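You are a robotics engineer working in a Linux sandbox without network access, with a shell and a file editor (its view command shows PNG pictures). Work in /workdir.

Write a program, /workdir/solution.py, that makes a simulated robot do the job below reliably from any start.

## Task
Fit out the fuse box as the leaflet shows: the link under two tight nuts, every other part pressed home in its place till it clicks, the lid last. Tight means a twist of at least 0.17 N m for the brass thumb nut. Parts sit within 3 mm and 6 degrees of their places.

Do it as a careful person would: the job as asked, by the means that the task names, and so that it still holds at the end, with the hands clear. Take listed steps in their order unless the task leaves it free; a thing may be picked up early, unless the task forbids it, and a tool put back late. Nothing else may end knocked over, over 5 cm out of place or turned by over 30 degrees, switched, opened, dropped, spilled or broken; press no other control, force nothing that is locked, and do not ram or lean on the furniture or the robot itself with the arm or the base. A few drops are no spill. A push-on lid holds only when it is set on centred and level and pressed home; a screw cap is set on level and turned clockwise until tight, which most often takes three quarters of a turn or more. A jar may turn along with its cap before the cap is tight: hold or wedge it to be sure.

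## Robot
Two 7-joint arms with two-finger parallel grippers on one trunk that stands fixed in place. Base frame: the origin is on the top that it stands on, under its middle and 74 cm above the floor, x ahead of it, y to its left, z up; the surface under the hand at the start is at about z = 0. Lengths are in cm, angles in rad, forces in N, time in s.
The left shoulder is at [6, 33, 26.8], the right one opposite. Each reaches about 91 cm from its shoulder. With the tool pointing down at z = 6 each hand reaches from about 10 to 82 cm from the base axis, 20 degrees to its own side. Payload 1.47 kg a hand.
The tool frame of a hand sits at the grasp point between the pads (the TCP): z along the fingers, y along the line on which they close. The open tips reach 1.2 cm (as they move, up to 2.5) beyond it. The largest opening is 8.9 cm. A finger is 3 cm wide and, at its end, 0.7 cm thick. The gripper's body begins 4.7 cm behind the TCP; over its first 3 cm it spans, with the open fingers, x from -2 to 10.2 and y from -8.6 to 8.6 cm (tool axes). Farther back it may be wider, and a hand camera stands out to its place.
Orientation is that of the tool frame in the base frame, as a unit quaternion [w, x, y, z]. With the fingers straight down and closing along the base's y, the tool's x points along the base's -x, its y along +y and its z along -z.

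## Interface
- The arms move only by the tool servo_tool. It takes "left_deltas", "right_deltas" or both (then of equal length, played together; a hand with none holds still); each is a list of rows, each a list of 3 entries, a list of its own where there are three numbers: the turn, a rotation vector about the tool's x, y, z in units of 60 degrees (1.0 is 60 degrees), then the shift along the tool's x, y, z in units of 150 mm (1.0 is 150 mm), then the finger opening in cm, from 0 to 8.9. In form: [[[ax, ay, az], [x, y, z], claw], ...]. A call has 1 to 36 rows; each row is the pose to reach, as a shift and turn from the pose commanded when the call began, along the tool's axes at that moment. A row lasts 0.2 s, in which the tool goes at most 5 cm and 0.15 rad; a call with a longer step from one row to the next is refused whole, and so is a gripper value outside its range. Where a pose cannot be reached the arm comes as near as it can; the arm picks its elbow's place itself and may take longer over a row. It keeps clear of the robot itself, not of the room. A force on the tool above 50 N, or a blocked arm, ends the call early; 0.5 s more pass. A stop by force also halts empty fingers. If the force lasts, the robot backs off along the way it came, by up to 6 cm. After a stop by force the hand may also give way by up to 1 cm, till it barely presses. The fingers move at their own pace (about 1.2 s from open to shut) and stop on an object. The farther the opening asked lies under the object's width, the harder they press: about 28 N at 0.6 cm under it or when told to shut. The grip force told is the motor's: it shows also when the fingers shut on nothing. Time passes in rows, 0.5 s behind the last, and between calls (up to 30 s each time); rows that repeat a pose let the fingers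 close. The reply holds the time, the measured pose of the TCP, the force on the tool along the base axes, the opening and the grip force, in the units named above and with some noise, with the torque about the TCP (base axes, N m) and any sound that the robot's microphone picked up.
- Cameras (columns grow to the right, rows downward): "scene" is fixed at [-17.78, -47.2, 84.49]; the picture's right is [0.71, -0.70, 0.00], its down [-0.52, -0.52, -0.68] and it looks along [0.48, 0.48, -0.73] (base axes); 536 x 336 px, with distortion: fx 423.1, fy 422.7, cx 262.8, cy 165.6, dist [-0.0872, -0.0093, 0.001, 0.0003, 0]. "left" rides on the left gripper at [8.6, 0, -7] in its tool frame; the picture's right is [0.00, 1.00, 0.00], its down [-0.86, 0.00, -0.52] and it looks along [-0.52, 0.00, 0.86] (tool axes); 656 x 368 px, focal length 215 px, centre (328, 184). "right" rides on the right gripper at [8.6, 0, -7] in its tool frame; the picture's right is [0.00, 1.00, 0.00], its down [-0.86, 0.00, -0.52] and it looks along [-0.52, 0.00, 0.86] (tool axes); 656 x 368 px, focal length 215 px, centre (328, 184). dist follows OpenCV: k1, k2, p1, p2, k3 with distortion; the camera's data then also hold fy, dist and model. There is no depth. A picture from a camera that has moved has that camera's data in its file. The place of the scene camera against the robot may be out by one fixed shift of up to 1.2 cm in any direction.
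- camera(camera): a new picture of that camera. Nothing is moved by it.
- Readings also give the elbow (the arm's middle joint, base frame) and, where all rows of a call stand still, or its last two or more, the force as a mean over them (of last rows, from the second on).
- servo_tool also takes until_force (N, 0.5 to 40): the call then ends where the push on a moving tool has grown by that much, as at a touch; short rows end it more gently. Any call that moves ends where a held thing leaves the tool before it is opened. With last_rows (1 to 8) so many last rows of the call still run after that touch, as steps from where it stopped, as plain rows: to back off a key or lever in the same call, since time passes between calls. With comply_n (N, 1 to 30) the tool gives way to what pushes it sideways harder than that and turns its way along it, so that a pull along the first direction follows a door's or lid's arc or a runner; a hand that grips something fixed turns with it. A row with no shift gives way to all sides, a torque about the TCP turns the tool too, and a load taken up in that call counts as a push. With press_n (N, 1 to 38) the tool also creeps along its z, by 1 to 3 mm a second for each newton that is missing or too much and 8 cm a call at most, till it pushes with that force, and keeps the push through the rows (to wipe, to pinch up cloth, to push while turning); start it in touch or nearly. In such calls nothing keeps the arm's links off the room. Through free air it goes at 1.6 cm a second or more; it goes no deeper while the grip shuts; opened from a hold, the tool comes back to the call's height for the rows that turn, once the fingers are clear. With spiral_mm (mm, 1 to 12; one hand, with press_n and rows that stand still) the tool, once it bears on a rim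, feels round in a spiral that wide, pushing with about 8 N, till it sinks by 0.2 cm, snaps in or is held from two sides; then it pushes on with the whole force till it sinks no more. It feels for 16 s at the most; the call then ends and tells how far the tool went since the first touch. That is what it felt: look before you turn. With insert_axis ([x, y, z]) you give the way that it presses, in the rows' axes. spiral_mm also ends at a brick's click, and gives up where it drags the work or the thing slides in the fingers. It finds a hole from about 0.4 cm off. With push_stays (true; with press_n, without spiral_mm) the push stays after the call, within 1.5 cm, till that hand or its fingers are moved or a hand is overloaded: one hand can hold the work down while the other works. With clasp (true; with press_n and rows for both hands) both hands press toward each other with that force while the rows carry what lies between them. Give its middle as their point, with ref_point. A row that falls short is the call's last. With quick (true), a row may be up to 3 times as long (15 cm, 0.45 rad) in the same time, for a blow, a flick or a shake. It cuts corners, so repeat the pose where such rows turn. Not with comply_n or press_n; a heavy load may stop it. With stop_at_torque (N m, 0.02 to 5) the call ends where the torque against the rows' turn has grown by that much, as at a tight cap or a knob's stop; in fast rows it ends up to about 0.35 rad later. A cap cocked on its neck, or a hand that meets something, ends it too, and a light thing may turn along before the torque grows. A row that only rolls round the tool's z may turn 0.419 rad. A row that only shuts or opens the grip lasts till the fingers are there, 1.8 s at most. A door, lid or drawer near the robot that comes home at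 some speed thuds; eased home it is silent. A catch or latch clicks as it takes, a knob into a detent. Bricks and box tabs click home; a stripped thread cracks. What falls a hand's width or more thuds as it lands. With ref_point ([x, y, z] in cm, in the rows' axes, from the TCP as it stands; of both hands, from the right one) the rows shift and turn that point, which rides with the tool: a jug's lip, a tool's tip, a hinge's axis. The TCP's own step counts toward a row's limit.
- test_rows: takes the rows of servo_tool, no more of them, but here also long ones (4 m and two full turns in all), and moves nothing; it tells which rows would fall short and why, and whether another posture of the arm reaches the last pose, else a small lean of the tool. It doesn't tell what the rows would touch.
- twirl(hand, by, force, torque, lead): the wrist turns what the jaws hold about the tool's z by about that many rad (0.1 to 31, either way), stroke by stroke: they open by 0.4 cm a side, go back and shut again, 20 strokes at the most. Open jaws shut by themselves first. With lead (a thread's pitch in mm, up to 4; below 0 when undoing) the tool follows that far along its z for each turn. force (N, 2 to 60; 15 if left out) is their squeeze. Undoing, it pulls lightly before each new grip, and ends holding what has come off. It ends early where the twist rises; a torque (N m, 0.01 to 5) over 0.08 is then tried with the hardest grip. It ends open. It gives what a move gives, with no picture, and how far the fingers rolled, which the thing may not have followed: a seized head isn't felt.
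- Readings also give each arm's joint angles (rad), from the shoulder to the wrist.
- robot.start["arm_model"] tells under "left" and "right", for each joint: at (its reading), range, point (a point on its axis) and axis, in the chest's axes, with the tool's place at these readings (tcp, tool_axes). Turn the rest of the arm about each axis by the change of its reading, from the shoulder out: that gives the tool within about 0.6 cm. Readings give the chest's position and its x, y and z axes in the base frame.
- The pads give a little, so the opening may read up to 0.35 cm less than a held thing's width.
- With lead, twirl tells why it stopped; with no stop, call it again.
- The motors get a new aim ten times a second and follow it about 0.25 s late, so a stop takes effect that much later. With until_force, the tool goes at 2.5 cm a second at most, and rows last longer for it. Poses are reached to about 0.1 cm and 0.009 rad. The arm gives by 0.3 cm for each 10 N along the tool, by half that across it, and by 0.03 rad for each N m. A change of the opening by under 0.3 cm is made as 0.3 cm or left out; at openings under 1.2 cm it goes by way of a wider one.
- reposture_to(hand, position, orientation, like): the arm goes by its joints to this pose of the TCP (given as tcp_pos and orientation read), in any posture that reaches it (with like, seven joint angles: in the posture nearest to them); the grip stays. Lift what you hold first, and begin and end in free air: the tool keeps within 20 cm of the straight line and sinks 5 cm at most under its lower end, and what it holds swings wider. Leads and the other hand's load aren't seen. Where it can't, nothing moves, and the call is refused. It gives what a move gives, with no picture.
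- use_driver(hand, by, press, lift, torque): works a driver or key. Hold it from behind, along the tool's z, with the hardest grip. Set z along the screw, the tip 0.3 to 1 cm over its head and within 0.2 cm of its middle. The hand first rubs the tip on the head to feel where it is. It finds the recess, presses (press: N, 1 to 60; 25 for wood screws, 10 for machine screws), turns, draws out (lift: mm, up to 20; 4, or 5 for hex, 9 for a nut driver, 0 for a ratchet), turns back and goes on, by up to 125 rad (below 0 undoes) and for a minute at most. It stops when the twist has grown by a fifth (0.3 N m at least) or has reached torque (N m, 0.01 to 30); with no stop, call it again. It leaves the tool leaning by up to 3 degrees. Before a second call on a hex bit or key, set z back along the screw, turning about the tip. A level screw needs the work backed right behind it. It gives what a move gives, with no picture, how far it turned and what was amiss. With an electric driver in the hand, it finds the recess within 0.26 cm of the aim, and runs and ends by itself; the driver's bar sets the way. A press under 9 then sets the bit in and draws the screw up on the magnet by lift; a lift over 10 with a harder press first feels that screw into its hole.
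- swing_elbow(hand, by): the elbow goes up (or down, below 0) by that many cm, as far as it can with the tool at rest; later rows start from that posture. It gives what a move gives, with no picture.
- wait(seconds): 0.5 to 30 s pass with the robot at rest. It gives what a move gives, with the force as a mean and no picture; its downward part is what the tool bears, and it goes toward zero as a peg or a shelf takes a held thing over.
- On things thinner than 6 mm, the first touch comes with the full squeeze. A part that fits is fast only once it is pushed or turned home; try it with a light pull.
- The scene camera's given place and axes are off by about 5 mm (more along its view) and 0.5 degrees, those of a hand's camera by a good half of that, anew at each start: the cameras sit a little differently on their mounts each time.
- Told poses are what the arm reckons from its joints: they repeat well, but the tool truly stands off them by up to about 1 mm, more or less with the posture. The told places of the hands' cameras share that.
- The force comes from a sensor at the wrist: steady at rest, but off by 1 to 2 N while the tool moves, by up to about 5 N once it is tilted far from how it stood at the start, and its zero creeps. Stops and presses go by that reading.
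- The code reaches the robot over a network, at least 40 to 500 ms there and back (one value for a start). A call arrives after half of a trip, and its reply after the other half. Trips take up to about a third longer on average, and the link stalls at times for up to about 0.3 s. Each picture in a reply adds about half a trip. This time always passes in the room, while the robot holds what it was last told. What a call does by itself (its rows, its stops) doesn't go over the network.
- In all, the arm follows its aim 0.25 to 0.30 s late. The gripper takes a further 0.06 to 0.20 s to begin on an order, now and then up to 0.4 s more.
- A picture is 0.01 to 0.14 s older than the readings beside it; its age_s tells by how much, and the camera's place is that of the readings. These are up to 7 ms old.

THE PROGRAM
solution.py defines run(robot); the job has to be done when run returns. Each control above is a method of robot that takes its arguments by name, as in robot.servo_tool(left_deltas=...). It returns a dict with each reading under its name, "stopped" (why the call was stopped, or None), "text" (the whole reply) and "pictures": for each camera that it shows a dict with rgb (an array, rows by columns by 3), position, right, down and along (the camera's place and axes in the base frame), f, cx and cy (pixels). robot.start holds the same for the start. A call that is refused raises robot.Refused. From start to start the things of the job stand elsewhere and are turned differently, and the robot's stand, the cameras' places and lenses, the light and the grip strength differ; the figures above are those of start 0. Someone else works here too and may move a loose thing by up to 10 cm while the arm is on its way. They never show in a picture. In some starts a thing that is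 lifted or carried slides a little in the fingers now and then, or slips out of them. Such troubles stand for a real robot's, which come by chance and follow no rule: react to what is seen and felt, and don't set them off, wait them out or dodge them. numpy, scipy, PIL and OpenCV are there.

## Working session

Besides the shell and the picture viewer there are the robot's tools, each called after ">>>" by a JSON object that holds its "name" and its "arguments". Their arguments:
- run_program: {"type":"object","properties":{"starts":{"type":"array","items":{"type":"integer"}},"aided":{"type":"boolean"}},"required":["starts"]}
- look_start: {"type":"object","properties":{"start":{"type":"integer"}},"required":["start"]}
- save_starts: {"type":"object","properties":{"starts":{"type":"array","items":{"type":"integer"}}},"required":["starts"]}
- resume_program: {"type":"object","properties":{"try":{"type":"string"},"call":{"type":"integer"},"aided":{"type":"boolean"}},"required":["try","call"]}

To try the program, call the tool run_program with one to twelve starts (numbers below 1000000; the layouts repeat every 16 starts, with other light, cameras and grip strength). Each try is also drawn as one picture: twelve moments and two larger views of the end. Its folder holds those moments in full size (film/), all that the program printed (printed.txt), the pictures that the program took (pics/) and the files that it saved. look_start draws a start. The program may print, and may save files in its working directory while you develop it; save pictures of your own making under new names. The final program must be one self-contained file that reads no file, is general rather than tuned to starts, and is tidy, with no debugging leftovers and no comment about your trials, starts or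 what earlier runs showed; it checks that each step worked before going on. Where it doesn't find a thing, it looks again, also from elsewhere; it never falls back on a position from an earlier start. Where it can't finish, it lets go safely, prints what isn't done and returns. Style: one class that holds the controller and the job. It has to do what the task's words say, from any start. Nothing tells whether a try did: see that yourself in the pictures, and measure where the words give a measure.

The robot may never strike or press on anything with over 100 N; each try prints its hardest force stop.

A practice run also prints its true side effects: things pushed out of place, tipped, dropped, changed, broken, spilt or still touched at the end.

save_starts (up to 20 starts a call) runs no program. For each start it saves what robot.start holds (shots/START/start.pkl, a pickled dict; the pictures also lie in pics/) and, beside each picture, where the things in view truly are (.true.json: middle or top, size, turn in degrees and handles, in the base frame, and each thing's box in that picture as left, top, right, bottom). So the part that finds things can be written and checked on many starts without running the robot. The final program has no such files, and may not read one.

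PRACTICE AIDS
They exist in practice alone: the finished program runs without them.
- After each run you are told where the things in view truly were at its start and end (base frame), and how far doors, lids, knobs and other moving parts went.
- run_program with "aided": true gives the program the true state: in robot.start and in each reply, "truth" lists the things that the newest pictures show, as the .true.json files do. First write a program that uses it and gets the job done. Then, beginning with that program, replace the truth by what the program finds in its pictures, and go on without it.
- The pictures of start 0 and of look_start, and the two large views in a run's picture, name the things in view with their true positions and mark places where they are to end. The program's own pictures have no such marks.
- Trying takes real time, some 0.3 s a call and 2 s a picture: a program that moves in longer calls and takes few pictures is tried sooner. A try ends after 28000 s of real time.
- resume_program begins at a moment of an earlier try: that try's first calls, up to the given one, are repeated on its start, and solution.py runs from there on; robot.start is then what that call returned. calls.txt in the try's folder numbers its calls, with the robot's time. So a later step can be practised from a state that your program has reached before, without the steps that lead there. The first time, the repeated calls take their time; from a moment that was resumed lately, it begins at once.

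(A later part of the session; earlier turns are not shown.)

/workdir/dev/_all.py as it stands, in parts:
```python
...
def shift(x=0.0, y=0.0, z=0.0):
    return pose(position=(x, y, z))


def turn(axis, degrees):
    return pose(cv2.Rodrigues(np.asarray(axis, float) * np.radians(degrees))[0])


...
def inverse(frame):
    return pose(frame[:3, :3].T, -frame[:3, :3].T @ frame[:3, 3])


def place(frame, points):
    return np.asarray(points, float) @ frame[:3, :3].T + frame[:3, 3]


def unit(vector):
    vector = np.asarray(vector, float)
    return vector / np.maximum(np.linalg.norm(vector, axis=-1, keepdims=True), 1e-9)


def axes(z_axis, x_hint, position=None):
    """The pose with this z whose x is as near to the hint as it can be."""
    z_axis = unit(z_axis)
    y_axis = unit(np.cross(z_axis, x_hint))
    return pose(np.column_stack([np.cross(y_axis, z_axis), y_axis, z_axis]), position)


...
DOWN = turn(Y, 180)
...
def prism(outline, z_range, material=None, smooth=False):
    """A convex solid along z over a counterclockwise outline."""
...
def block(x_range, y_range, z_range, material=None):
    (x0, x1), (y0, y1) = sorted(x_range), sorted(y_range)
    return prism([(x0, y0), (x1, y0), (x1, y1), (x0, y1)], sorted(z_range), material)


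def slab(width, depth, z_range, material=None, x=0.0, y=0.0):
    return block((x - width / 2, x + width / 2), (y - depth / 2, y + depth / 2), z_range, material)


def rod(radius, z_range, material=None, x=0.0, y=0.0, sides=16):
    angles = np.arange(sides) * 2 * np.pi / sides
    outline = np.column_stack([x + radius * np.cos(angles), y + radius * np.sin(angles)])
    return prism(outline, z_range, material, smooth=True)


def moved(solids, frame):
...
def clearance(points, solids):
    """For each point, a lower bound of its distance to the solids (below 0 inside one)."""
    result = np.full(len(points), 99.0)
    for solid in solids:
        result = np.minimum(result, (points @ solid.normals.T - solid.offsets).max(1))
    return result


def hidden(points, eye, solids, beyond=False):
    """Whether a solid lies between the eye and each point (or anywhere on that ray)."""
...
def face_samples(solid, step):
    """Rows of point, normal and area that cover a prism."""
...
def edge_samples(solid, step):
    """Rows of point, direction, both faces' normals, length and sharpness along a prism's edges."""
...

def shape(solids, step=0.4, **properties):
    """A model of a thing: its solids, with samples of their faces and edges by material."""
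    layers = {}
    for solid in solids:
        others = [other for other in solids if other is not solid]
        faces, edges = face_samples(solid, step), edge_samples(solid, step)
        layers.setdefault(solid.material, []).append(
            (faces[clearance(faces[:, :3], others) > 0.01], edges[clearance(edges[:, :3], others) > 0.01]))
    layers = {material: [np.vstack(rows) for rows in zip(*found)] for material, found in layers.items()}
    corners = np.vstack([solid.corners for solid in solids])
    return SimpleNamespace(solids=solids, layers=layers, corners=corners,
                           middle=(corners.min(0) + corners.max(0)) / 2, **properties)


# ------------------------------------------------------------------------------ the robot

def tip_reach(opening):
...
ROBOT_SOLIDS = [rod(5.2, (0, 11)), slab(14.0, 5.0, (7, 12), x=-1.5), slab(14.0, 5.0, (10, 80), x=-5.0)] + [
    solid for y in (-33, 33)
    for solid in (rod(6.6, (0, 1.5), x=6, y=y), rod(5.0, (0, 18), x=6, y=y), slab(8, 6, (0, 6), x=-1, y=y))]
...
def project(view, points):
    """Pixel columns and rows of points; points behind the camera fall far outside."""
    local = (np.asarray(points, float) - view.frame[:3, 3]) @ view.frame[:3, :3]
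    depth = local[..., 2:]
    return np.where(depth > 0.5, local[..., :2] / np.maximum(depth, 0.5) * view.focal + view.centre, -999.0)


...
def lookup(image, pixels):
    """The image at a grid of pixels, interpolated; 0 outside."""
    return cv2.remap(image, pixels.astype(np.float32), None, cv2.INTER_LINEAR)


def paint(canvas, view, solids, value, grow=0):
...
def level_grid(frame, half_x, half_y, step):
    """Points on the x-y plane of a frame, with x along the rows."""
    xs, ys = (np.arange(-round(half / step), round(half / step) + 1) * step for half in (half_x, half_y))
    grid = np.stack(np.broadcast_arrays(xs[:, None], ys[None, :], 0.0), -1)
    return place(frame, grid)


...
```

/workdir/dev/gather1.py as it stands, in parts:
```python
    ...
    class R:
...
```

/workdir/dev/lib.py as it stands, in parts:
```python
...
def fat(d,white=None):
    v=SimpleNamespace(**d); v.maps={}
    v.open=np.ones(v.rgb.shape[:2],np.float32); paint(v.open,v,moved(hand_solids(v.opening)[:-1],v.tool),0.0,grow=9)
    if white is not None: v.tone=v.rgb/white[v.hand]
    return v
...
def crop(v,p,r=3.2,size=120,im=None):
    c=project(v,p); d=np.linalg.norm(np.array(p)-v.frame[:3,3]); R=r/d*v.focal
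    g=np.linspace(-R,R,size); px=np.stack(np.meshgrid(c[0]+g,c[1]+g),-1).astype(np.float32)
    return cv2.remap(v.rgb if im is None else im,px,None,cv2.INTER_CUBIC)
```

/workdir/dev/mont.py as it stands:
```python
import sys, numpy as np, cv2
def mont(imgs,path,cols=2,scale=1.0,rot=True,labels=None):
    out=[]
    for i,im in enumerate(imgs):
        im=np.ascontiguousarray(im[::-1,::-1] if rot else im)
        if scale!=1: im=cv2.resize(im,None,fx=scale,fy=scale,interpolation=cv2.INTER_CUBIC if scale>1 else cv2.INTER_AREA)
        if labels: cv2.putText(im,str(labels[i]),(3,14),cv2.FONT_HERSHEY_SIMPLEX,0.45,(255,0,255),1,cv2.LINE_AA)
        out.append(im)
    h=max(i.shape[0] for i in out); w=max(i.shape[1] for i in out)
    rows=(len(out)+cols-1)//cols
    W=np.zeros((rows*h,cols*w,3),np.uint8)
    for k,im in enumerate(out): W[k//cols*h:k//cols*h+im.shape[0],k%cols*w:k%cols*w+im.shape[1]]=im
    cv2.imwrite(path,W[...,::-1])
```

View /workdir/v/a.png

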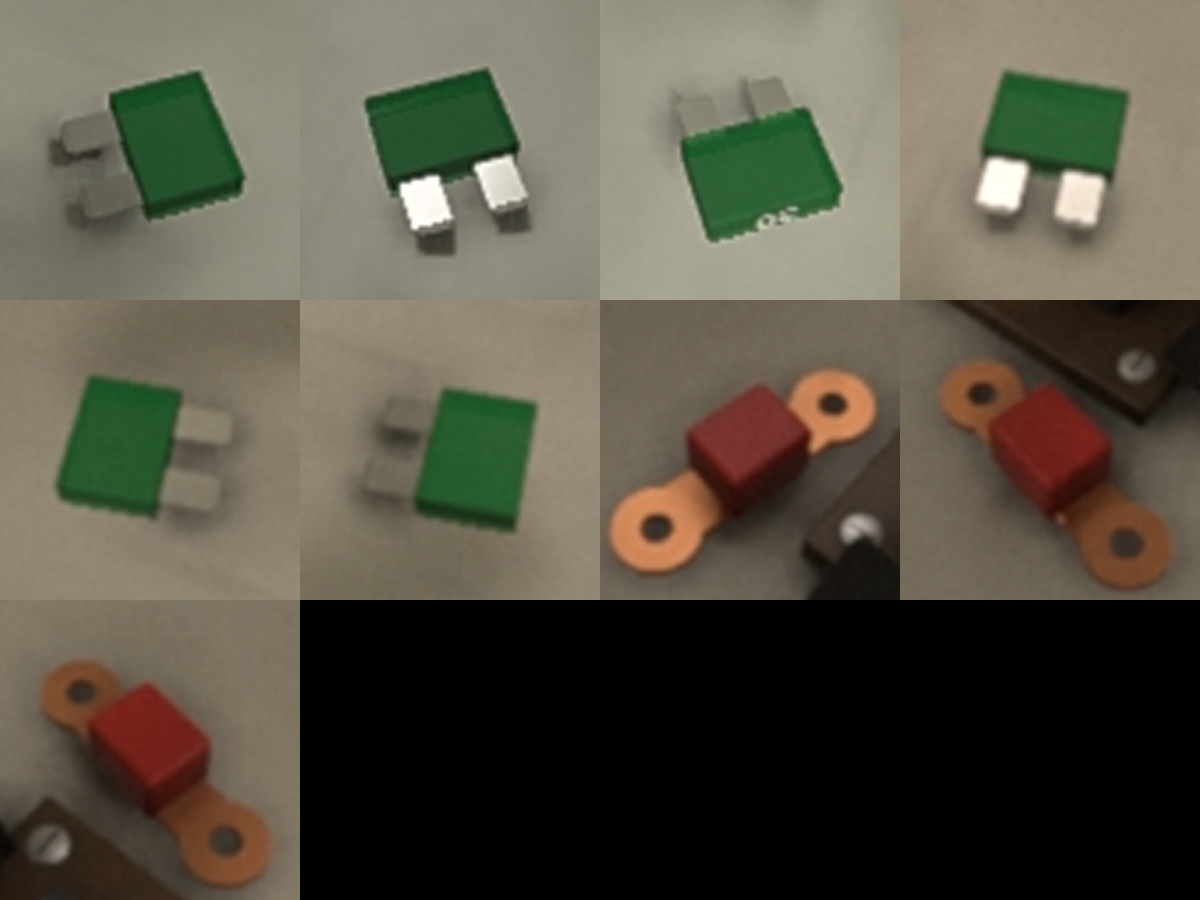

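```bash
cd /workdir && cat > src/b_models.py <<'E'
# ------------------------------------------------------------------- the box and its parts

FLOOR = 3.53
FUSE_SOCKETS = [(x, 8.8 - 2.4 * i) for x in (0.3, -4.5) for i in range(6)]
RELAY_SOCKETS = [(4.7, 8.0 - 4.0 * i) for i in range(5)]
STUDS = [(0.5, -7.45), (-4.5, -7.45)]
SLOTS = np.array([(x, y, FLOOR, 1.3) for x, y in FUSE_SOCKETS]
                 + [(x, y + side, FLOOR, 1.1) for x, y in RELAY_SOCKETS for side in (-0.8, 0.8)])
BOX_SOLIDS = [slab(18.0, 24.9, (0, 0.8), "plate"), slab(14.8, 21.1, (0, 2.45), "black"),
              slab(13.8, 20.0, (0, 3.5), "black"), block((-6.3, 6.5), (-4.1, 9.8), (0, 4.1), "black"),
              block((2.9, 6.5), (-9.8, 9.8), (0, 4.1), "black")] + [
    solid for x, y in STUDS for solid in (rod(0.85, (0, 4.45), "black", x, y), rod(0.3, (0, 6.15), "gold", x, y))]
RACK_SOLIDS = [block((-9.1, 0.85), (-34.5, -17), (0, 1.65), "cream"), block((6.75, 11.05), (-38, -17), (0, 1.65), "cream")]
LEAFLET_SOLIDS = moved([prism([(0, 0), (20, 0), (18, 33)], (-22.5, 22.5))], shift(18.5, 0, 0) @ turn(X, 90))

# Hue (degrees), saturation and brightness against the lit table, each with its spread.
COLOURS = {
    "table": (40, 60, 0.04, 0.06, 0.85, 0.30),
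    "cream": (58, 15, 0.17, 0.06, 1.10, 0.25),
    "plate": (15, 15, 0.35, 0.15, 0.35, 0.35),
    "black": (240, 90, 0.15, 0.15, 0.28, 0.40),
    "white": (240, 90, 0.03, 0.05, 1.00, 0.25),
    "silver": (240, 90, 0.04, 0.07, 1.10, 0.45),
    "grey": (220, 30, 0.20, 0.10, 0.50, 0.25),
    "gold": (48, 6, 0.55, 0.15, 1.05, 0.35),
    "copper": (18, 6, 0.52, 0.12, 1.10, 0.30),
    "brown": (14, 7, 0.52, 0.13, 0.60, 0.30),
    "purple": (268, 10, 0.62, 0.12, 0.85, 0.30),
    "red": (358, 5, 0.78, 0.10, 0.95, 0.30),
    "orange": (22, 4, 0.85, 0.10, 1.15, 0.25),
    "yellow": (49, 4, 0.85, 0.10, 1.10, 0.25),
    "green": (138, 12, 0.72, 0.12, 0.65, 0.30),
    "blue": (220, 8, 0.78, 0.12, 0.95, 0.30),
}


def fuse_shape(colour):
    blades = [slab(0.8, 0.16, (2.2, 3.4), "silver", x=x) for x in (-0.8, 0.8)]
    return shape([slab(2.9, 0.9, (0, 2.2), colour)] + blades, rolls=(0,), marks=(colour,))


def pins(start):
    return [slab(0.65, 0.2, (start, start + 1.15), "gold", x, y) for x in (-0.65, 0.65) for y in (-0.8, 0.8)]


def relay_shape(colour):
    return shape([slab(2.8, 2.8, (0, 2.55), colour)] + pins(2.55), rolls=(0, 90), marks=(colour, "gold"))


SHAPES = {
    **{f"{colour} fuse": fuse_shape(colour) for colour in ("red", "orange", "yellow", "green", "blue")},
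    **{f"{colour} relay": relay_shape(colour) for colour in ("brown", "white", "black", "purple")},
    "flasher": shape([rod(1.4, (0, 2.45), "silver"), rod(1.42, (2.45, 2.85), "black")] + pins(2.85),
                     rolls=(0, 45, 90, 135), marks=("gold",)),
    "link": shape([slab(2.2, 1.7, (0, 1.45), "red"), slab(4.0, 1.3, (1.45, 1.6), "copper")]
                  + [solid for x in (-2.5, 2.5) for solid in (rod(0.93, (1.44, 1.61), "copper", x),
                                                              rod(0.35, (1.41, 1.64), None, x))],
                  rolls=(0,), marks=("copper",)),
    "nut": shape([rod(1.125, (0, 1.5), "gold"), rod(0.3, (-0.03, 1.53))], 0.3, rolls=(0,), marks=("gold",)),
    "puller": shape([slab(1.6, 0.9, (0, 2.0), "white"), slab(2.8, 0.9, (2.0, 2.9), "white")]
                    + [slab(0.8, 0.16, (2.9, 4.1), "white", x=x) for x in (-0.8, 0.8)], rolls=(0,), marks=("white",)),
}


E
./py - <<'E'
s=open('src/a_geom.py').read()
a=s.index('def shape('); b=s.index('# ------------------------------------------------------------------------------ the robot')
s=s[:a]+'''def shape(solids, step=0.4, **properties):
    """A model of a thing: its solids, with samples of their outer faces and edges."""
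    faces, edges, materials = [], [], []
    for solid in solids:
        others = [other for other in solids if other is not solid]
        for samples, rows in ((faces, face_samples(solid, step)), (edges, edge_samples(solid, step))):
            samples.append(rows[clearance(rows[:, :3], others) > 0.01])
        materials += [solid.material] * len(faces[-1])
    corners = np.vstack([solid.corners for solid in solids])
    low, high = corners.min(0), corners.max(0)
    return SimpleNamespace(solids=solids, faces=np.vstack(faces), edges=np.vstack(edges), materials=materials,
                           corners=corners, middle=(low + high) / 2, size=high - low,
                           hull=block(*zip(low, high)), **properties)


'''+s[b:]
open('src/a_geom.py','w').write(s)
E
cat > src/d_fit.py <<'E'
# ------------------------------------------------------------------ fitting models to pictures

LEVELS = 48
EDGE_WAYS = 6
EDGE_WEIGHT = 5.0
DOUBT = 0.05


def colour_table():
    """For each material, how likely it is at each colour bin."""
    level = ((np.arange(LEVELS, dtype=np.float32) + 0.5) / LEVELS) ** 2 * 2.2
    tones = np.stack(np.meshgrid(level, level, level, indexing="ij"), -1).reshape(-1, 1, 3)
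    hue, saturation, value = cv2.cvtColor(tones, cv2.COLOR_RGB2HSV).reshape(-1, 3).T
    density = {}
    for name, (h, dh, s, ds, v, dv) in COLOURS.items():
        hue_spread = np.minimum(np.hypot(dh, 1.2 / (saturation * np.sqrt(value) + 1e-3)), 110)
        misses = (((hue - h + 180) % 360 - 180) / hue_spread) ** 2 + ((saturation - s) / ds) ** 2 + (np.log(value / v) / dv) ** 2
        density[name] = (1 + misses / 8) ** -5.5 / (hue_spread * ds * dv) * (4 if name == "table" else 1)
    total = sum(density.values()) + 0.004
    return {name: (row / total).astype(np.float32) for name, row in density.items()}


LIKELIHOOD = colour_table()


def likely(view, material):
    """For each pixel, how likely it shows that material."""
    if "bins" not in view.maps:
        smooth = cv2.GaussianBlur(view.tone, (0, 0), 0.6)
        steps = np.minimum(np.sqrt(smooth / 2.2) * LEVELS, LEVELS - 1).astype(np.int32)
        view.maps["bins"] = steps @ np.array([LEVELS ** 2, LEVELS, 1], np.int32)
    return LIKELIHOOD[material][view.maps["bins"]]


def edge_maps(view):
    """How much of a sharp edge each pixel shows, for each direction across the edge."""
    if "edges" not in view.maps:
        image = cv2.GaussianBlur(np.sqrt(view.tone + 0.02), (0, 0), 0.7)
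        across, down = (cv2.Sobel(image, cv2.CV_32F, dx, 1 - dx, scale=1 / 8) for dx in (1, 0))
        maps = []
        for angle in np.arange(EDGE_WAYS) * np.pi / EDGE_WAYS:
            slope = np.sqrt(((across * float(np.cos(angle)) + down * float(np.sin(angle))) ** 2).mean(2))
            strength = np.log1p(slope / 0.012)
            maps.append((strength - cv2.GaussianBlur(strength, (0, 0), 3.0)) * view.open * 0.4)
        view.maps["edges"] = maps
    return view.maps["edges"]


def explained(view, known):
    """For each pixel, how likely it shows the table or the known solids."""
    total, covered = np.zeros_like(view.open), np.zeros_like(view.open)
    for material in {solid.material for solid in known}:
        mask = np.zeros_like(view.open)
        paint(mask, view, [solid for solid in known if solid.material == material], 1.0, grow=2)
        total += mask * (likely(view, material) if material else 1.0)
        covered = np.maximum(covered, mask)
    return np.minimum(total + (1 - cv2.erode(covered, np.ones((9, 9)))) * likely(view, "table"), 1)


def support(view, material, ground):
    """For each pixel, the log odds of the material against what is known to be there."""
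    return np.log((likely(view, material) + DOUBT) / (ground + DOUBT)) * view.open


class Fitter:
    """Scores poses of one shape by the colours and edges that some views show around a spot."""

    def __init__(self, model, views, known, spot, grounds=None):
        self.model, self.views = model, views
        names = sorted({name for name in model.materials if name})
        self.layers = np.array([names.index(name) + EDGE_WAYS if name else -1 for name in model.materials])
        grounds = grounds or [explained(view, known) for view in views]
        self.stacks = [np.vstack(edge_maps(view) + [support(view, name, ground) for name in names])
                       for view, ground in zip(views, grounds)]
        reach = np.linalg.norm(model.size) / 2 + 1.5
        sight_lines = [np.linspace(spot, view.frame[:3, 3], 16) for view in views]
        self.screens = [[solid for solid in known if clearance(line, [solid]).min() < reach] for line in sight_lines]
        self.rng = np.random.default_rng(0)

    def samples(self, frame):
        """For each view, the model's points that it sees, with their layers and weights."""
        model, result = self.model, []
        faces, edges = model.faces, model.edges
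        for view, screens in zip(self.views, self.screens):
            eye = place(inverse(frame), view.frame[:3, 3])
            face_weights = faces[:, 6] * (unit(eye - faces[:, :3]) * faces[:, 3:6]).sum(1) * (self.layers >= 0)
            rays = unit(eye - edges[:, :3])
            facing = ((rays * edges[:, 6:9]).sum(1) > 0) * 1 + ((rays * edges[:, 9:12]).sum(1) > 0)
            across = np.cross(rays, edges[:, 3:6]) @ frame[:3, :3].T @ view.frame[:3, :3]
            edge_weights = (EDGE_WEIGHT * edges[:, 12] * np.linalg.norm(across, axis=1)
                            * ((facing == 1) + 0.6 * (facing == 2) * edges[:, 13]))
            ways = np.round(np.arctan2(across[:, 1], across[:, 0]) / np.pi * EDGE_WAYS).astype(int) % EDGE_WAYS
            weights = np.r_[face_weights, edge_weights]
            keep = weights > 1e-3
            points, layers, weights = np.vstack([faces[:, :3], edges[:, :3]])[keep], np.r_[self.layers, ways][keep], weights[keep]
            world = place(frame, points)
            keep = ~hidden(points, eye, model.solids) & ~hidden(world, view.frame[:3, 3], screens)
            result.append((world[keep], layers[keep], weights[keep] * min(1.2, 17 / np.linalg.norm(eye))))
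        return result

    def scores(self, samples, motions):
        """The score of the samples after each of a stack of rigid motions."""
        total = np.zeros(len(motions))
        for view, stack, (points, layers, weights) in zip(self.views, self.stacks, samples):
            if len(points):
                height = len(view.open)
                frames = (inverse(view.frame) @ motions).astype(np.float32)
                local = frames[:, :3, :3] @ points.T.astype(np.float32) + frames[:, :3, 3:]
                scale = np.float32(view.focal) / np.maximum(local[:, 2], 0.5)
                columns, rows = (local[:, i] * scale + np.float32(view.centre[i]) for i in (0, 1))
                columns[(rows < 0) | (rows > height - 1)] = -9
                rows += (layers * height).astype(np.float32)
                total += cv2.remap(stack, columns, rows, cv2.INTER_LINEAR) @ weights
        return total

    def score(self, frame):
        return self.scores(self.samples(frame), np.eye(4)[None])[0]

    def motions(self, frame, changes):
        """Shifts and turns about the model's middle, as a stack of poses."""
        middle = place(frame, self.model.middle)
        result = np.tile(np.eye(4), (len(changes), 1, 1))
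        result[:, :3, :3] = Rotation.from_rotvec(changes[:, 3:]).as_matrix()
        result[:, :3, 3] = middle - result[:, :3, :3] @ middle + changes[:, :3]
        return result

    def scan(self, frame, shifts):
        """The best of some shifts of a pose, with its score."""
        motions = self.motions(frame, np.column_stack([shifts, np.zeros_like(shifts)]))
        scores = self.scores(self.samples(frame), motions)
        return scores.max(), motions[scores.argmax()] @ frame

    def refine(self, frame, freedom, rounds=2):
        """Climb to the best pose nearby; the rows of freedom are the steps (shift and turn) to explore."""
        freedom = np.array(freedom, float)
        for _ in range(rounds):
            samples = self.samples(frame)
            mean, spread = np.zeros(len(freedom)), np.eye(len(freedom))
            for _ in range(6):
                tries = self.rng.multivariate_normal(mean, spread, 16 * len(freedom), method="cholesky")
                scores = self.scores(samples, self.motions(frame, tries @ freedom))
                best = tries[np.argsort(-scores)[:len(tries) // 6]]
                spread = 0.7 * (best - mean).T @ (best - mean) / len(best) + 0.2 * spread
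                mean = best.mean(0)
            frame = self.motions(frame, (mean @ freedom)[None])[0] @ frame
            freedom = freedom * 0.45
        return self.score(frame), frame


FREE = np.diag([0.25, 0.25, 0.25, 0.14, 0.14, 0.14])
ON_TABLE = FREE[[0, 1, 5]]


E
cat > dev/ds.py <<'E'
from lib import *
import _all
def kind_of(n):
    return {'copper link':'link','brass thumb nut':'nut','round flasher':'flasher','fuse puller':'puller'}.get(n,n)
def truth_pose(t,roll=0):
    m=SHAPES[kind_of(t['name'])]
    if t['tilt']<45: R=turn(Z,t['yaw']+90)@DOWN
    else:
        a=np.radians(t['yaw']); R=axes((np.cos(a),np.sin(a),0),(-np.sin(a),np.cos(a),0))@turn(Z,roll)
    return shift(*t['centre'])@R@shift(*-m.middle)
def load(s,run='012'):
    D=pickle.load(open(f'/workdir/runs/{run}_start{s}/data.pkl','rb'))
    D['fix']=moved(BOX_SOLIDS+RACK_SOLIDS+LEAFLET_SOLIDS,D['box'])+ROBOT_SOLIDS
    return D
def show(v,m,P,size=150,r=3.4):
    c=place(P,m.middle); pc=project(v,c); d=np.linalg.norm(c-v.frame[:3,3]); R=r/d*v.focal; k=size/(2*R)
    im=crop(v,c,r,size)
    f=Fitter.__new__(Fitter); f.model=m; f.views=[v]; f.screens=[[]]; f.layers=np.full(len(m.faces),-1)
    for p in project(v,f.samples(P)[0][0]):
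        q=(p-pc+R)*(size-1)/(2*R); cv2.circle(im,tuple(np.round(q*16).astype(int)),14,(0,255,255),-1,cv2.LINE_AA,4)
    return im
E
cat > /tmp/t.py <<'E'
from ds import *
ims=[];lab=[];fits=[]
for s in (3,6,7,10):
    D=load(s)
    for t,vs in D['close']:
        if len(vs)<2: continue
        k=kind_of(t['name']); m=SHAPES[k]; vs=[fat(d,D['white']) for d in vs]; t0=time.time()
        f=Fitter(m,vs,D['fix'],np.array(t['centre'])); t1=time.time()
        sc,P=max((f.refine(truth_pose(t,r),FREE,3) for r in (m.rolls if t['tilt']>45 else (0,))),key=lambda r:r[0])
        e=place(P,m.middle)-t['centre']; P0=truth_pose(t)
        fits.append((s,k,P,t,[{a:b for a,b in vars(v).items() if a not in('maps','tone','open')} for v in vs]))
        print(s,k,round(sc/len(vs),1),e.round(2),'ax %.1f'%np.degrees(np.arccos(P[:3,2]@P0[:3,2])),'%.1f %.1f'%(t1-t0,time.time()-t1)) if np.abs(e).max()>.12 or s==3 else 0
        ims.append(show(vs[0],m,P)); lab.append(f'{s} {k}')
mont(ims,'v/a.png',10,labels=lab); pickle.dump(fits,open('dev/fits.pkl','wb'))
E
./py /tmp/t.py
```

```text
3 yellow fuse 35.9 [-0.04  0.1  -0.17] ax 7.6 0.3 0.0
3 orange fuse 36.5 [-0.04  0.03 -0.14] ax 7.7 0.3 0.0
3 flasher -0.7 [ 0.06  0.47 -0.41] ax 63.0 0.2 0.1
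3 red fuse 34.5 [-0.05  0.   -0.17] ax 6.9 0.2 0.0
3 purple relay 47.7 [-0.01  0.03 -0.12] ax 0.7 0.2 0.0
3 black relay 43.1 [-0.    0.05 -0.11] ax 1.7 0.2 0.1
3 green fuse 41.7 [ 0.02  0.05 -0.1 ] ax 2.2 0.2 0.0
3 brown relay 55.3 [ 0.04  0.09 -0.12] ax 1.5 0.2 0.1
3 link 41.5 [-0.06  0.06 -0.03] ax 1.9 0.1 0.0
3 yellow fuse 33.7 [ 0.02  0.11 -0.12] ax 1.0 0.2 0.0
3 blue fuse 50.0 [ 0.05  0.08 -0.08] ax 0.8 0.2 0.0
3 orange fuse 31.2 [-0.01  0.03 -0.15] ax 3.5 0.2 0.0
3 green fuse 18.2 [-0.5  -0.38  0.05] ax 12.9 0.2 0.0
3 white relay 31.4 [-0.05  0.05 -0.08] ax 0.8 0.2 0.1
3 nut 27.5 [-0.03  0.04 -0.07] ax 1.7 0.2 0.0
6 yellow fuse 40.2 [ 0.03  0.   -0.16] ax 6.7 0.2 0.0
6 orange fuse 44.9 [ 0.01 -0.08 -0.14] ax 4.7 0.2 0.0
6 flasher -4.6 [-0.06 -0.19 -1.33] ax 25.8 0.2 0.1
6 red fuse 14.1 [ 0.49 -0.06  0.8 ] ax 16.4 0.2 0.0
6 orange fuse 15.0 [-0.72  0.12 -0.36] ax 12.9 0.2 0.0
6 brown relay 18.9 [ 0.61 -0.17 -0.25] ax 37.3 0.2 0.1
6 yellow fuse 17.4 [-0.37 -0.16  0.01] ax 33.8 0.2 0.0
7 red fuse 44.2 [-0.02  0.04 -0.13] ax 3.7 0.2 0.0
7 flasher -3.9 [-0.2  -0.12 -0.  ] ax 31.7 0.3 0.1
7 brown relay 40.1 [-0.01 -0.02 -0.13] ax 1.3 0.2 0.0
7 red fuse 18.1 [-0.02 -0.04 -0.14] ax 2.4 0.2 0.0
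7 black relay 25.3 [-0.43 -0.51 -0.38] ax 25.3 0.2 0.1
10 green fuse 43.1 [ 0.04  0.07 -0.18] ax 1.7 0.3 0.0
10 brown relay 52.1 [ 0.11  0.07 -0.14] ax 1.1 0.2 0.1
10 yellow fuse 40.2 [ 0.07 -0.03 -0.13] ax 0.7 0.2 0.0
10 flasher 8.7 [ 0.04  0.03 -0.18] ax 1.4 0.2 0.0
10 yellow fuse 37.7 [ 0.01  0.05 -0.16] ax 6.4 0.2 0.0
10 red fuse 14.2 [ 0.27 -0.73 -0.3 ] ax 43.2 0.2 0.0
10 orange fuse 25.2 [-0.02  0.08 -0.15] ax 3.3 0.1 0.0
10 orange fuse 40.2 [ 0.    0.06 -0.18] ax 6.7 0.2 0.0
10 nut 27.3 [-0.06  0.13 -0.09] ax 5.4 0.2 0.0
```

View /workdir/v/a.png

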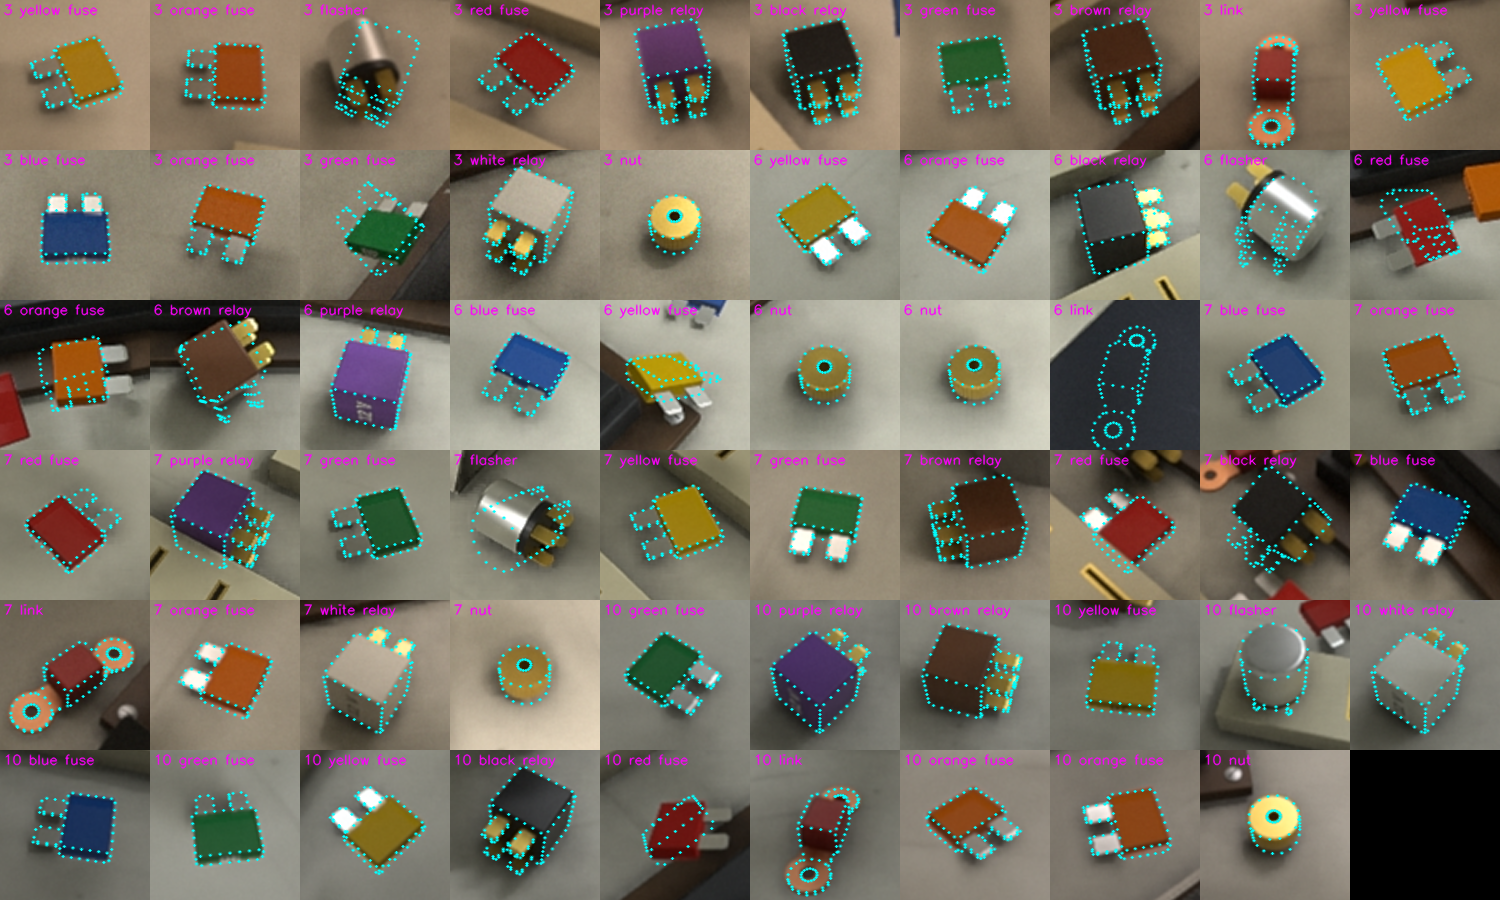

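```bash
cd /workdir && ./py - <<'E'
s=open('src/d_fit.py').read()
s=s.replace(' * (4 if name == "table" else 1)','')
a=s.index('\n\nFREE = ')
s=s[:a]+'''
    def search(self, spot, reach=0.9, keep=5):
        """The best pose about a spot among all the ways in which the thing may rest."""
        line = np.arange(-reach, reach + 0.01, 0.3)
        shifts = np.array(list(itertools.product(line, line, (-0.5, 0, 0.5))))
        found = [self.scan(shift(*spot) @ rest @ shift(*-self.model.middle), shifts) for rest in rests(self.model)]
        found = [self.refine(frame, FREE, 2) for _, frame in sorted(found, key=first, reverse=True)[:keep]]
        return max((self.refine(frame, FREE, 3) for _, frame in sorted(found, key=first, reverse=True)[:2]), key=first)


def rests(model):
    """Turns of a thing that lies, stands, or stands on its head."""
    lying = [turn(Z, yaw) @ turn(Y, 90) @ turn(Z, 90 + roll) for roll in model.rolls for yaw in range(0, 360, 20)]
    return lying + [turn(Z, yaw) @ way for way in (DOWN, np.eye(4)) for yaw in range(0, 180, 20)]
'''+s[a:]
s=s.replace('def colour_table','def first(row):\n    return row[0]\n\n\ndef colour_table')
open('src/d_fit.py','w').write(s)
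E
cat > dev/fitall.py <<'E'
from ds import *
ims=[];lab=[];fits=[];rng=np.random.default_rng(1)
for run,s in [(r.split('/')[1][:3],int(r.split('start')[1].split('/')[0])) for r in sorted(glob.glob('runs/01[2-3]*/data.pkl'))]:
    D=load(s,run)
    for t,vs in D['close']:
        if len(vs)<2: continue
        k=kind_of(t['name']); m=SHAPES[k]; vs=[fat(d,D['white']) for d in vs]; t0=time.time()
        f=Fitter(m,vs,D['fix'],np.array(t['centre'])); t1=time.time()
        sc,P=f.search(np.array(t['centre'])+rng.uniform(-.4,.4,3))
        e=place(P,m.middle)-t['centre']; P0=truth_pose(t)
        fits.append((s,k,P,t,[{a:b for a,b in vars(v).items() if a not in('maps','tone','open')} for v in vs],D['white'],D['fix']))
        ax=np.degrees(np.arccos(P[:3,2]@P0[:3,2]))
        if np.abs(e).max()>.17 or ax>8 or 'flasher' in k or 'white' in k:
            print(s,k,round(sc/len(vs),1),e.round(2),'ax %.1f'%ax,'%.1f'%(time.time()-t1))
            ims+=[show(v,m,P) for v in vs[:2]]; lab+=[f'{s} {k}']*2
mont(ims,'v/a.png',10,labels=lab); pickle.dump(fits,open('dev/fits.pkl','wb'))
E
./py dev/fitall.py
```

```text
10 green fuse 45.1 [ 0.04  0.06 -0.19] ax 2.0 0.2
10 flasher 12.1 [ 0.04  0.03 -0.18] ax 1.2 0.6
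10 white relay 36.8 [-0.02  0.09 -0.07] ax 0.6 0.4
10 red fuse 45.0 [-0.07  0.09 -0.06] ax 133.3 0.2
10 orange fuse 41.8 [ 0.    0.06 -0.18] ax 6.8 0.2
3 flasher 30.8 [ 0.    0.03 -0.12] ax 98.0 0.5
3 red fuse 36.5 [-0.06 -0.   -0.18] ax 6.6 0.3
3 green fuse 49.7 [ 0.05  0.01 -0.04] ax 82.9 0.2
3 white relay 40.4 [-0.05  0.05 -0.09] ax 0.9 0.4
6 flasher 29.2 [-0.02 -0.02 -0.03] ax 94.7 0.5
6 red fuse 40.1 [ 0.01  0.01 -0.01] ax 83.3 0.2
6 orange fuse 44.5 [ 0.04 -0.03 -0.09] ax 83.0 0.2
6 brown relay 53.6 [-0.02 -0.03 -0.03] ax 120.5 0.4
6 yellow fuse 42.2 [ 0.07  0.   -0.09] ax 108.9 0.2
7 flasher 31.3 [-0.08 -0.02 -0.08] ax 98.7 0.5
7 black relay 44.4 [ 0.05 -0.04 -0.07] ax 89.6 0.4
7 blue fuse 44.1 [ 0.03  0.08 -0.06] ax 13.9 0.3
7 white relay 29.5 [-0.    0.01 -0.06] ax 0.6 0.3
```

View /workdir/v/a.png

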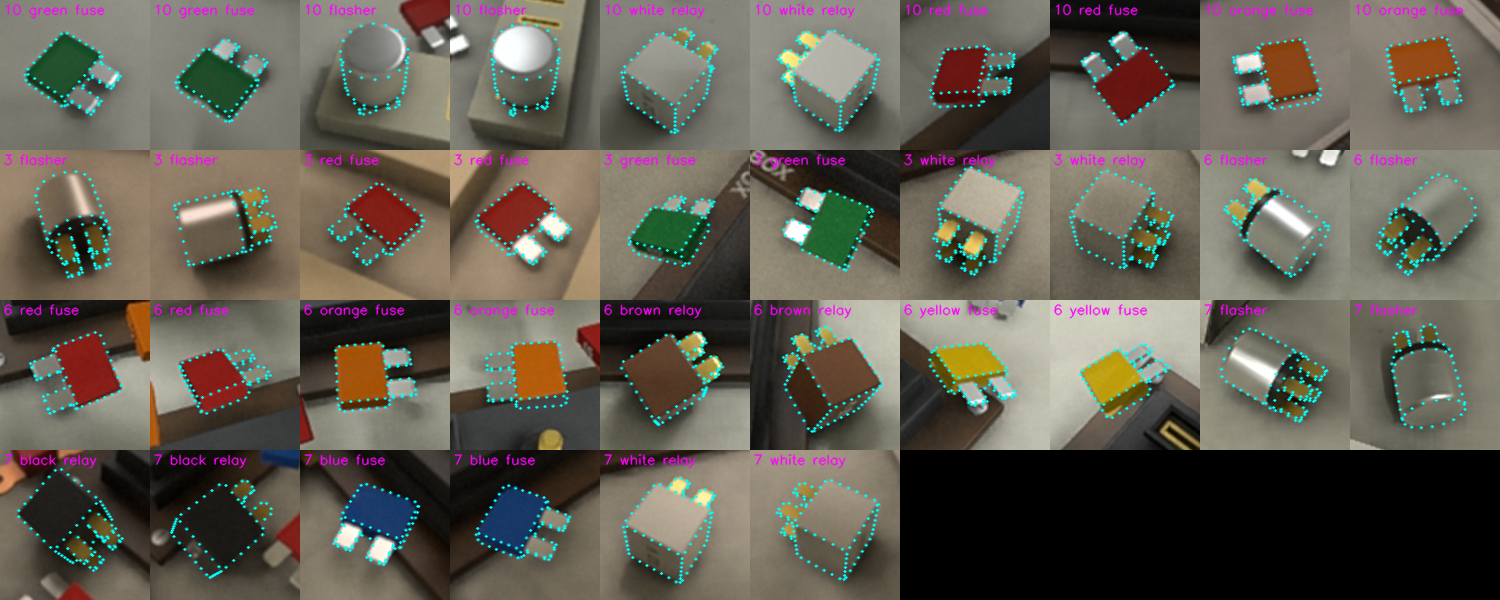

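```bash
cd /workdir && cat > dev/dimfit.py <<'E'
from ds import *
fits=pickle.load(open('dev/fits.pkl','rb'))
def fuse(c,p): return [slab(p['w'],p['n'],(0,p['cap']),c),slab(p['w2'],p['n2'],(p['cap'],p['b']),c)]+[slab(p['bw'],p['bt'],(p['b'],p['L']),'silver',x=s*p['bx']) for s in(-1,1)]
def pn(p,b): return [slab(p['bw'],p['bt'],(b,p['L']),'gold',x*p['bx'],y*p['by']) for x in(-1,1) for y in(-1,1)]
def relay(c,p): return [slab(p['w'],p['n'],(0,p['b']),c)]+pn(p,p['b'])
def flasher(c,p): return [rod(p['r'],(0,p['c']),'silver'),rod(p['r2'],(p['c'],p['b']),'black')]+pn(p,p['b'])
def link(c,p): return [slab(p['w'],p['n'],(0,p['b']),'red'),slab(4.0,p['sw'],(p['b'],p['L']),'copper')]+[s for x in(-p['x'],p['x']) for s in(rod(p['r'],(p['b']-.01,p['L']+.01),'copper',x),rod(p['h'],(p['b']-.04,p['L']+.04),None,x))]
def nut(c,p): return [rod(p['r'],(0,p['b']),'gold'),rod(p['h'],(-.03,p['b']+.03))]
jobs={'fuse':(fuse,dict(w=2.9,n=.9,cap=.4,w2=2.8,n2=.8,b=2.2,bw=.8,bt=.16,L=3.4,bx=.8)),
'relay':(relay,dict(w=2.8,n=2.8,b=2.55,bw=.65,bt=.2,L=3.7,bx=.65,by=.8)),
'flasher':(flasher,dict(r=1.4,r2=1.42,c=2.45,b=2.85,bw=.65,bt=.2,L=4.0,bx=.65,by=.8)),
'link':(link,dict(w=2.2,n=1.7,b=1.45,sw=1.3,L=1.6,x=2.5,r=.93,h=.35)),'nut':(nut,dict(r=1.125,b=1.5,h=.3))}
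for name in sys.argv[1:]:
    fn,p=jobs[name]; F=[]
    for s,k,P,t,vs,w,fix in fits:
        if k.split()[-1]==name and len(F)<14 and len(vs)==3 and not(name=='flasher' and s==10):
            F.append([Fitter(SHAPES[k],[fat(d,w) for d in vs],fix,np.array(t['centre'])),P,k.split()[0],t])
    def setm(p):
        cache={}
        for f in F:
            if f[2] not in cache: cache[f[2]]=shape(fn(f[2],p),0.2)
            m=cache[f[2]]; names=sorted({n for n in m.materials if n}); f[0].model=m
            f[0].layers=np.array([names.index(n)+EDGE_WAYS if n else -1 for n in m.materials])
    def tot(p):
        setm(p); S=0
        for f in F:
            for (pts,l,w),v,st in zip(f[0].samples(f[1]),f[0].views,f[0].stacks):
                e=l<EDGE_WAYS; px=project(v,pts[e]); px[:,1]+=l[e]*368
                if e.any(): S+=(lookup(st,px[None])[0]@w[e])/max(w[e].sum(),30)
        return S
    for it in range(3):
        setm(p)
        for f in F: f[1]=f[0].refine(f[1],FREE*.4,2)[1]
        for k in p:
            ds=np.array([-.08,-.04,0,.04,.08]); sc=[tot({**p,k:max(.04,p[k]+d)}) for d in ds]; p[k]=round(max(.04,p[k]+ds[np.argmax(sc)]),3)
        print(name,len(F),round(tot(p)/len(F)/3,3),{k:float(v) for k,v in p.items()})
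    print(' err',np.mean([place(f[1],f[0].model.middle)-f[3]['centre'] for f in F],0))
E
(./py dev/dimfit.py fuse nut > /tmp/o1 &  ./py dev/dimfit.py relay flasher link > /tmp/o2; wait); cat /tmp/o1 /tmp/o2
```

```text
fuse 14 0.27 {'w': 2.82, 'n': 0.82, 'cap': 0.32, 'w2': 2.8, 'n2': 0.8, 'b': 2.16, 'bw': 0.8, 'bt': 0.08, 'L': 3.36, 'bx': 0.8}
fuse 14 0.277 {'w': 2.82, 'n': 0.82, 'cap': 0.24, 'w2': 2.8, 'n2': 0.8, 'b': 2.12, 'bw': 0.8, 'bt': 0.04, 'L': 3.36, 'bx': 0.8}
fuse 14 0.281 {'w': 2.82, 'n': 0.82, 'cap': 0.16, 'w2': 2.8, 'n2': 0.8, 'b': 2.12, 'bw': 0.8, 'bt': 0.04, 'L': 3.32, 'bx': 0.8}
 err [ 0.008  0.054 -0.096]
nut 5 0.231 {'r': 1.085, 'b': 1.42, 'h': 0.3}
nut 5 0.245 {'r': 1.085, 'b': 1.34, 'h': 0.3}
nut 5 0.252 {'r': 1.085, 'b': 1.26, 'h': 0.3}
 err [-0.014  0.018  0.063]
relay 13 0.241 {'w': 2.72, 'n': 2.72, 'b': 2.55, 'bw': 0.61, 'bt': 0.12, 'L': 3.66, 'bx': 0.65, 'by': 0.84}
relay 13 0.246 {'w': 2.72, 'n': 2.68, 'b': 2.55, 'bw': 0.61, 'bt': 0.08, 'L': 3.66, 'bx': 0.65, 'by': 0.84}
relay 13 0.248 {'w': 2.72, 'n': 2.68, 'b': 2.55, 'bw': 0.65, 'bt': 0.04, 'L': 3.66, 'bx': 0.65, 'by': 0.84}
 err [ 0.009  0.029 -0.062]
flasher 3 0.197 {'r': 1.4, 'r2': 1.42, 'c': 2.49, 'b': 2.85, 'bw': 0.61, 'bt': 0.12, 'L': 3.92, 'bx': 0.65, 'by': 0.76}
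flasher 3 0.201 {'r': 1.4, 'r2': 1.42, 'c': 2.45, 'b': 2.85, 'bw': 0.65, 'bt': 0.04, 'L': 3.92, 'bx': 0.65, 'by': 0.76}
flasher 3 0.204 {'r': 1.4, 'r2': 1.42, 'c': 2.45, 'b': 2.85, 'bw': 0.65, 'bt': 0.04, 'L': 3.88, 'bx': 0.65, 'by': 0.76}
 err [-0.018 -0.015 -0.072]
link 2 0.183 {'w': 2.12, 'n': 1.62, 'b': 1.37, 'sw': 1.38, 'L': 1.6, 'x': 2.5, 'r': 0.97, 'h': 0.35}
link 2 0.192 {'w': 2.08, 'n': 1.66, 'b': 1.33, 'sw': 1.34, 'L': 1.6, 'x': 2.5, 'r': 0.97, 'h': 0.35}
link 2 0.193 {'w': 2.08, 'n': 1.7, 'b': 1.29, 'sw': 1.34, 'L': 1.56, 'x': 2.5, 'r': 0.97, 'h': 0.35}
 err [ 0.018 -0.028 -0.093]
```

```bash
cd /workdir && ./py - <<'E'
s=open('src/b_models.py').read()
s=s.replace('slab(0.8, 0.16, (2.2, 3.4), "silver", x=x)','slab(0.8, 0.1, (2.14, 3.38), "silver", x=x)').replace('slab(2.9, 0.9, (0, 2.2), colour)','slab(2.84, 0.86, (0, 2.14), colour)')
s=s.replace('slab(0.65, 0.2, (start, start + 1.15), "gold", x, y)','slab(0.64, 0.1, (start, start + 1.12), "gold", x, y)').replace('slab(2.8, 2.8, (0, 2.55), colour)','slab(2.75, 2.75, (0, 2.55), colour)')
s=s.replace('slab(2.2, 1.7, (0, 1.45), "red"), slab(4.0, 1.3, (1.45, 1.6), "copper")','slab(2.1, 1.7, (0, 1.38), "red"), slab(4.0, 1.35, (1.38, 1.58), "copper")').replace('rod(0.93, (1.44, 1.61), "copper", x)','rod(0.96, (1.37, 1.59), "copper", x)').replace('(1.41, 1.64)','(1.35, 1.61)')
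s=s.replace('rod(1.125, (0, 1.5), "gold"), rod(0.3, (-0.03, 1.53))','rod(1.1, (0, 1.44), "gold"), rod(0.3, (-0.02, 1.46))')
open('src/b_models.py','w').write(s)
E
cat > dev/learn.py <<'E'
from ds import *
import collections
fits=pickle.load(open('dev/fits.pkl','rb')); S=collections.defaultdict(list)
def hsv(v,pts):
    px=project(v,pts); ok=lookup(v.open,px[None])[0]>.99
    return cv2.cvtColor(lookup(cv2.GaussianBlur(v.tone,(0,0),.6),px[None]),cv2.COLOR_RGB2HSV)[0][ok]
fx=shape(BOX_SOLIDS+RACK_SOLIDS,0.8); BOX={}
for s,k,P,t,vs,w,fix in fits:
    m=SHAPES[k]; vs=[fat(d,w) for d in vs]; f=Fitter(m,vs,fix,np.array(t['centre'])); names=sorted({n for n in m.materials if n})
    for v,(pts,l,wt) in zip(vs,f.samples(P)):
        for i,n in enumerate(names):
            e=(l==i+EDGE_WAYS)&(wt>.4*wt[l==i+EDGE_WAYS].max(initial=0))
            if e.any(): S[n+('' if n not in('gold','silver','black','red') else '/'+k.split()[-1])].append(hsv(v,pts[e])); S[n].append(hsv(v,pts[e])) if n in('gold','silver','black','red') else 0
        g=level_grid(shift(*t['centre'][:2]),4,4,.4).reshape(-1,3)+Z*.02; eye=v.frame[:3,3]
        g=g[~hidden(g,eye,fix+moved([slab(*(m.size[:2]+.5),(-.2,m.size[2]+.2))],P))]
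        if len(g): S['table'].append(hsv(v,g))
for s in (3,6,7,10):
    D=load(s)
    for d in D['survey']+D['cal'][::3]:
        v=fat(d,D['white']); eye=v.frame[:3,3]; pts=place(D['box'],fx.faces[:,:3]); ok=~hidden(pts,eye,D['fix'])&(fx.faces[:,2]>.1)&(np.linalg.norm(pts-eye,axis=1)<40)
        for n in('plate','cream','black'):
            e=ok&(np.array(fx.materials)==n)
            if e.any(): S[n+('/box' if n=='black' else '')].append(hsv(v,pts[e]))
for n in sorted(S):
    a=np.vstack(S[n]); h0=np.degrees(np.angle((np.exp(1j*np.radians(a[:,0]))*a[:,1]).mean())); h=(a[:,0]-h0+180)%360-180+h0
    q=lambda x:np.percentile(x,[5,16,50,84,95])
    print(f'{n:15s}',len(a),'H',q(h).round(0),'S',q(a[:,1]).round(2),'V',q(a[:,2]).round(2))
E
./py dev/fitall.py >/dev/null; ./py dev/learn.py
```

```text
black           968 H [-134. -125.   31.   61.  204.] S [0.01 0.03 0.06 0.2  0.46] V [0.13 0.16 0.22 0.35 0.56]
black/box       15985 H [-145. -136. -124.   37.   45.] S [0.03 0.06 0.1  0.18 0.39] V [0.13 0.2  0.28 0.38 0.53]
black/flasher   91 H [-122.   33.   45.   59.  158.] S [0.03 0.04 0.17 0.4  0.72] V [0.12 0.15 0.22 0.47 0.63]
black/relay     877 H [-136. -126.   23.   59.  202.] S [0.01 0.02 0.06 0.18 0.4 ] V [0.13 0.16 0.22 0.33 0.55]
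blue            669 H [-141. -140. -139. -137. -135.] S [0.4  0.64 0.72 0.79 0.82] V [0.5  0.69 0.79 0.88 0.92]
brown           828 H [ 5. 18. 21. 24. 29.] S [0.18 0.26 0.48 0.57 0.65] V [0.28 0.33 0.48 0.6  0.73]
copper          361 H [-135.   19.   21.   22.   23.] S [0.23 0.36 0.46 0.51 0.55] V [0.27 0.58 0.81 1.18 1.29]
cream           14556 H [37. 44. 48. 52. 56.] S [0.02 0.08 0.1  0.16 0.34] V [0.5  0.66 0.95 1.13 1.21]
gold            1747 H [39. 43. 45. 47. 62.] S [0.1  0.35 0.54 0.6  0.64] V [0.44 0.58 0.8  1.32 1.65]
gold/flasher    166 H [43. 44. 45. 46. 47.] S [0.38 0.47 0.55 0.61 0.68] V [0.41 0.51 0.66 0.98 1.57]
gold/nut        851 H [37. 43. 45. 47. 68.] S [0.07 0.23 0.54 0.59 0.62] V [0.54 0.67 0.84 1.38 1.65]
gold/relay      730 H [39. 42. 45. 48. 62.] S [0.2  0.41 0.53 0.6  0.66] V [0.4  0.53 0.75 1.31 1.63]
green           821 H [132. 136. 139. 140. 142.] S [0.28 0.5  0.58 0.65 0.73] V [0.41 0.53 0.6  0.67 0.7 ]
orange          1040 H [15. 23. 25. 27. 28.] S [0.33 0.71 0.81 0.87 0.93] V [0.51 0.73 0.9  0.99 1.04]
plate           5226 H [-41.  14.  24.  28.  31.] S [0.06 0.14 0.28 0.41 0.5 ] V [0.24 0.29 0.39 0.53 0.75]
purple          699 H [-99. -96. -94. -90. -84.] S [0.34 0.41 0.5  0.56 0.58] V [0.39 0.51 0.78 0.9  1.  ]
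red             875 H [-3.  1.  2.  3.  7.] S [0.34 0.59 0.72 0.81 0.82] V [0.31 0.52 0.74 0.84 0.88]
red/fuse        543 H [1. 1. 2. 3. 3.] S [0.63 0.68 0.77 0.82 0.83] V [0.59 0.67 0.79 0.86 0.88]
red/link        332 H [-135.   -2.    2.    6.    9.] S [0.23 0.51 0.67 0.72 0.78] V [0.26 0.33 0.58 0.78 0.86]
silver          1522 H [-310. -283. -144. -123.   22.] S [0.01 0.01 0.04 0.1  0.17] V [0.62 0.67 0.82 1.55 2.  ]
silver/flasher  488 H [-315. -308. -225. -131. -126.] S [0.01 0.01 0.03 0.09 0.11] V [0.61 0.65 0.77 1.23 1.86]
silver/fuse     1034 H [-293. -267. -135. -107.   41.] S [0.01 0.01 0.04 0.12 0.19] V [0.64 0.69 0.86 1.7  2.01]
table           46065 H [-143. -128.   10.   77.  156.] S [0.   0.01 0.01 0.03 0.05] V [0.54 0.71 0.89 1.03 1.12]
white           603 H [-132. -125. -104.   44.   54.] S [0.01 0.01 0.03 0.05 0.07] V [0.53 0.58 0.95 1.22 1.38]
yellow          942 H [44. 46. 48. 49. 50.] S [0.47 0.73 0.82 0.89 0.94] V [0.65 0.79 0.97 1.06 1.1 ]
```

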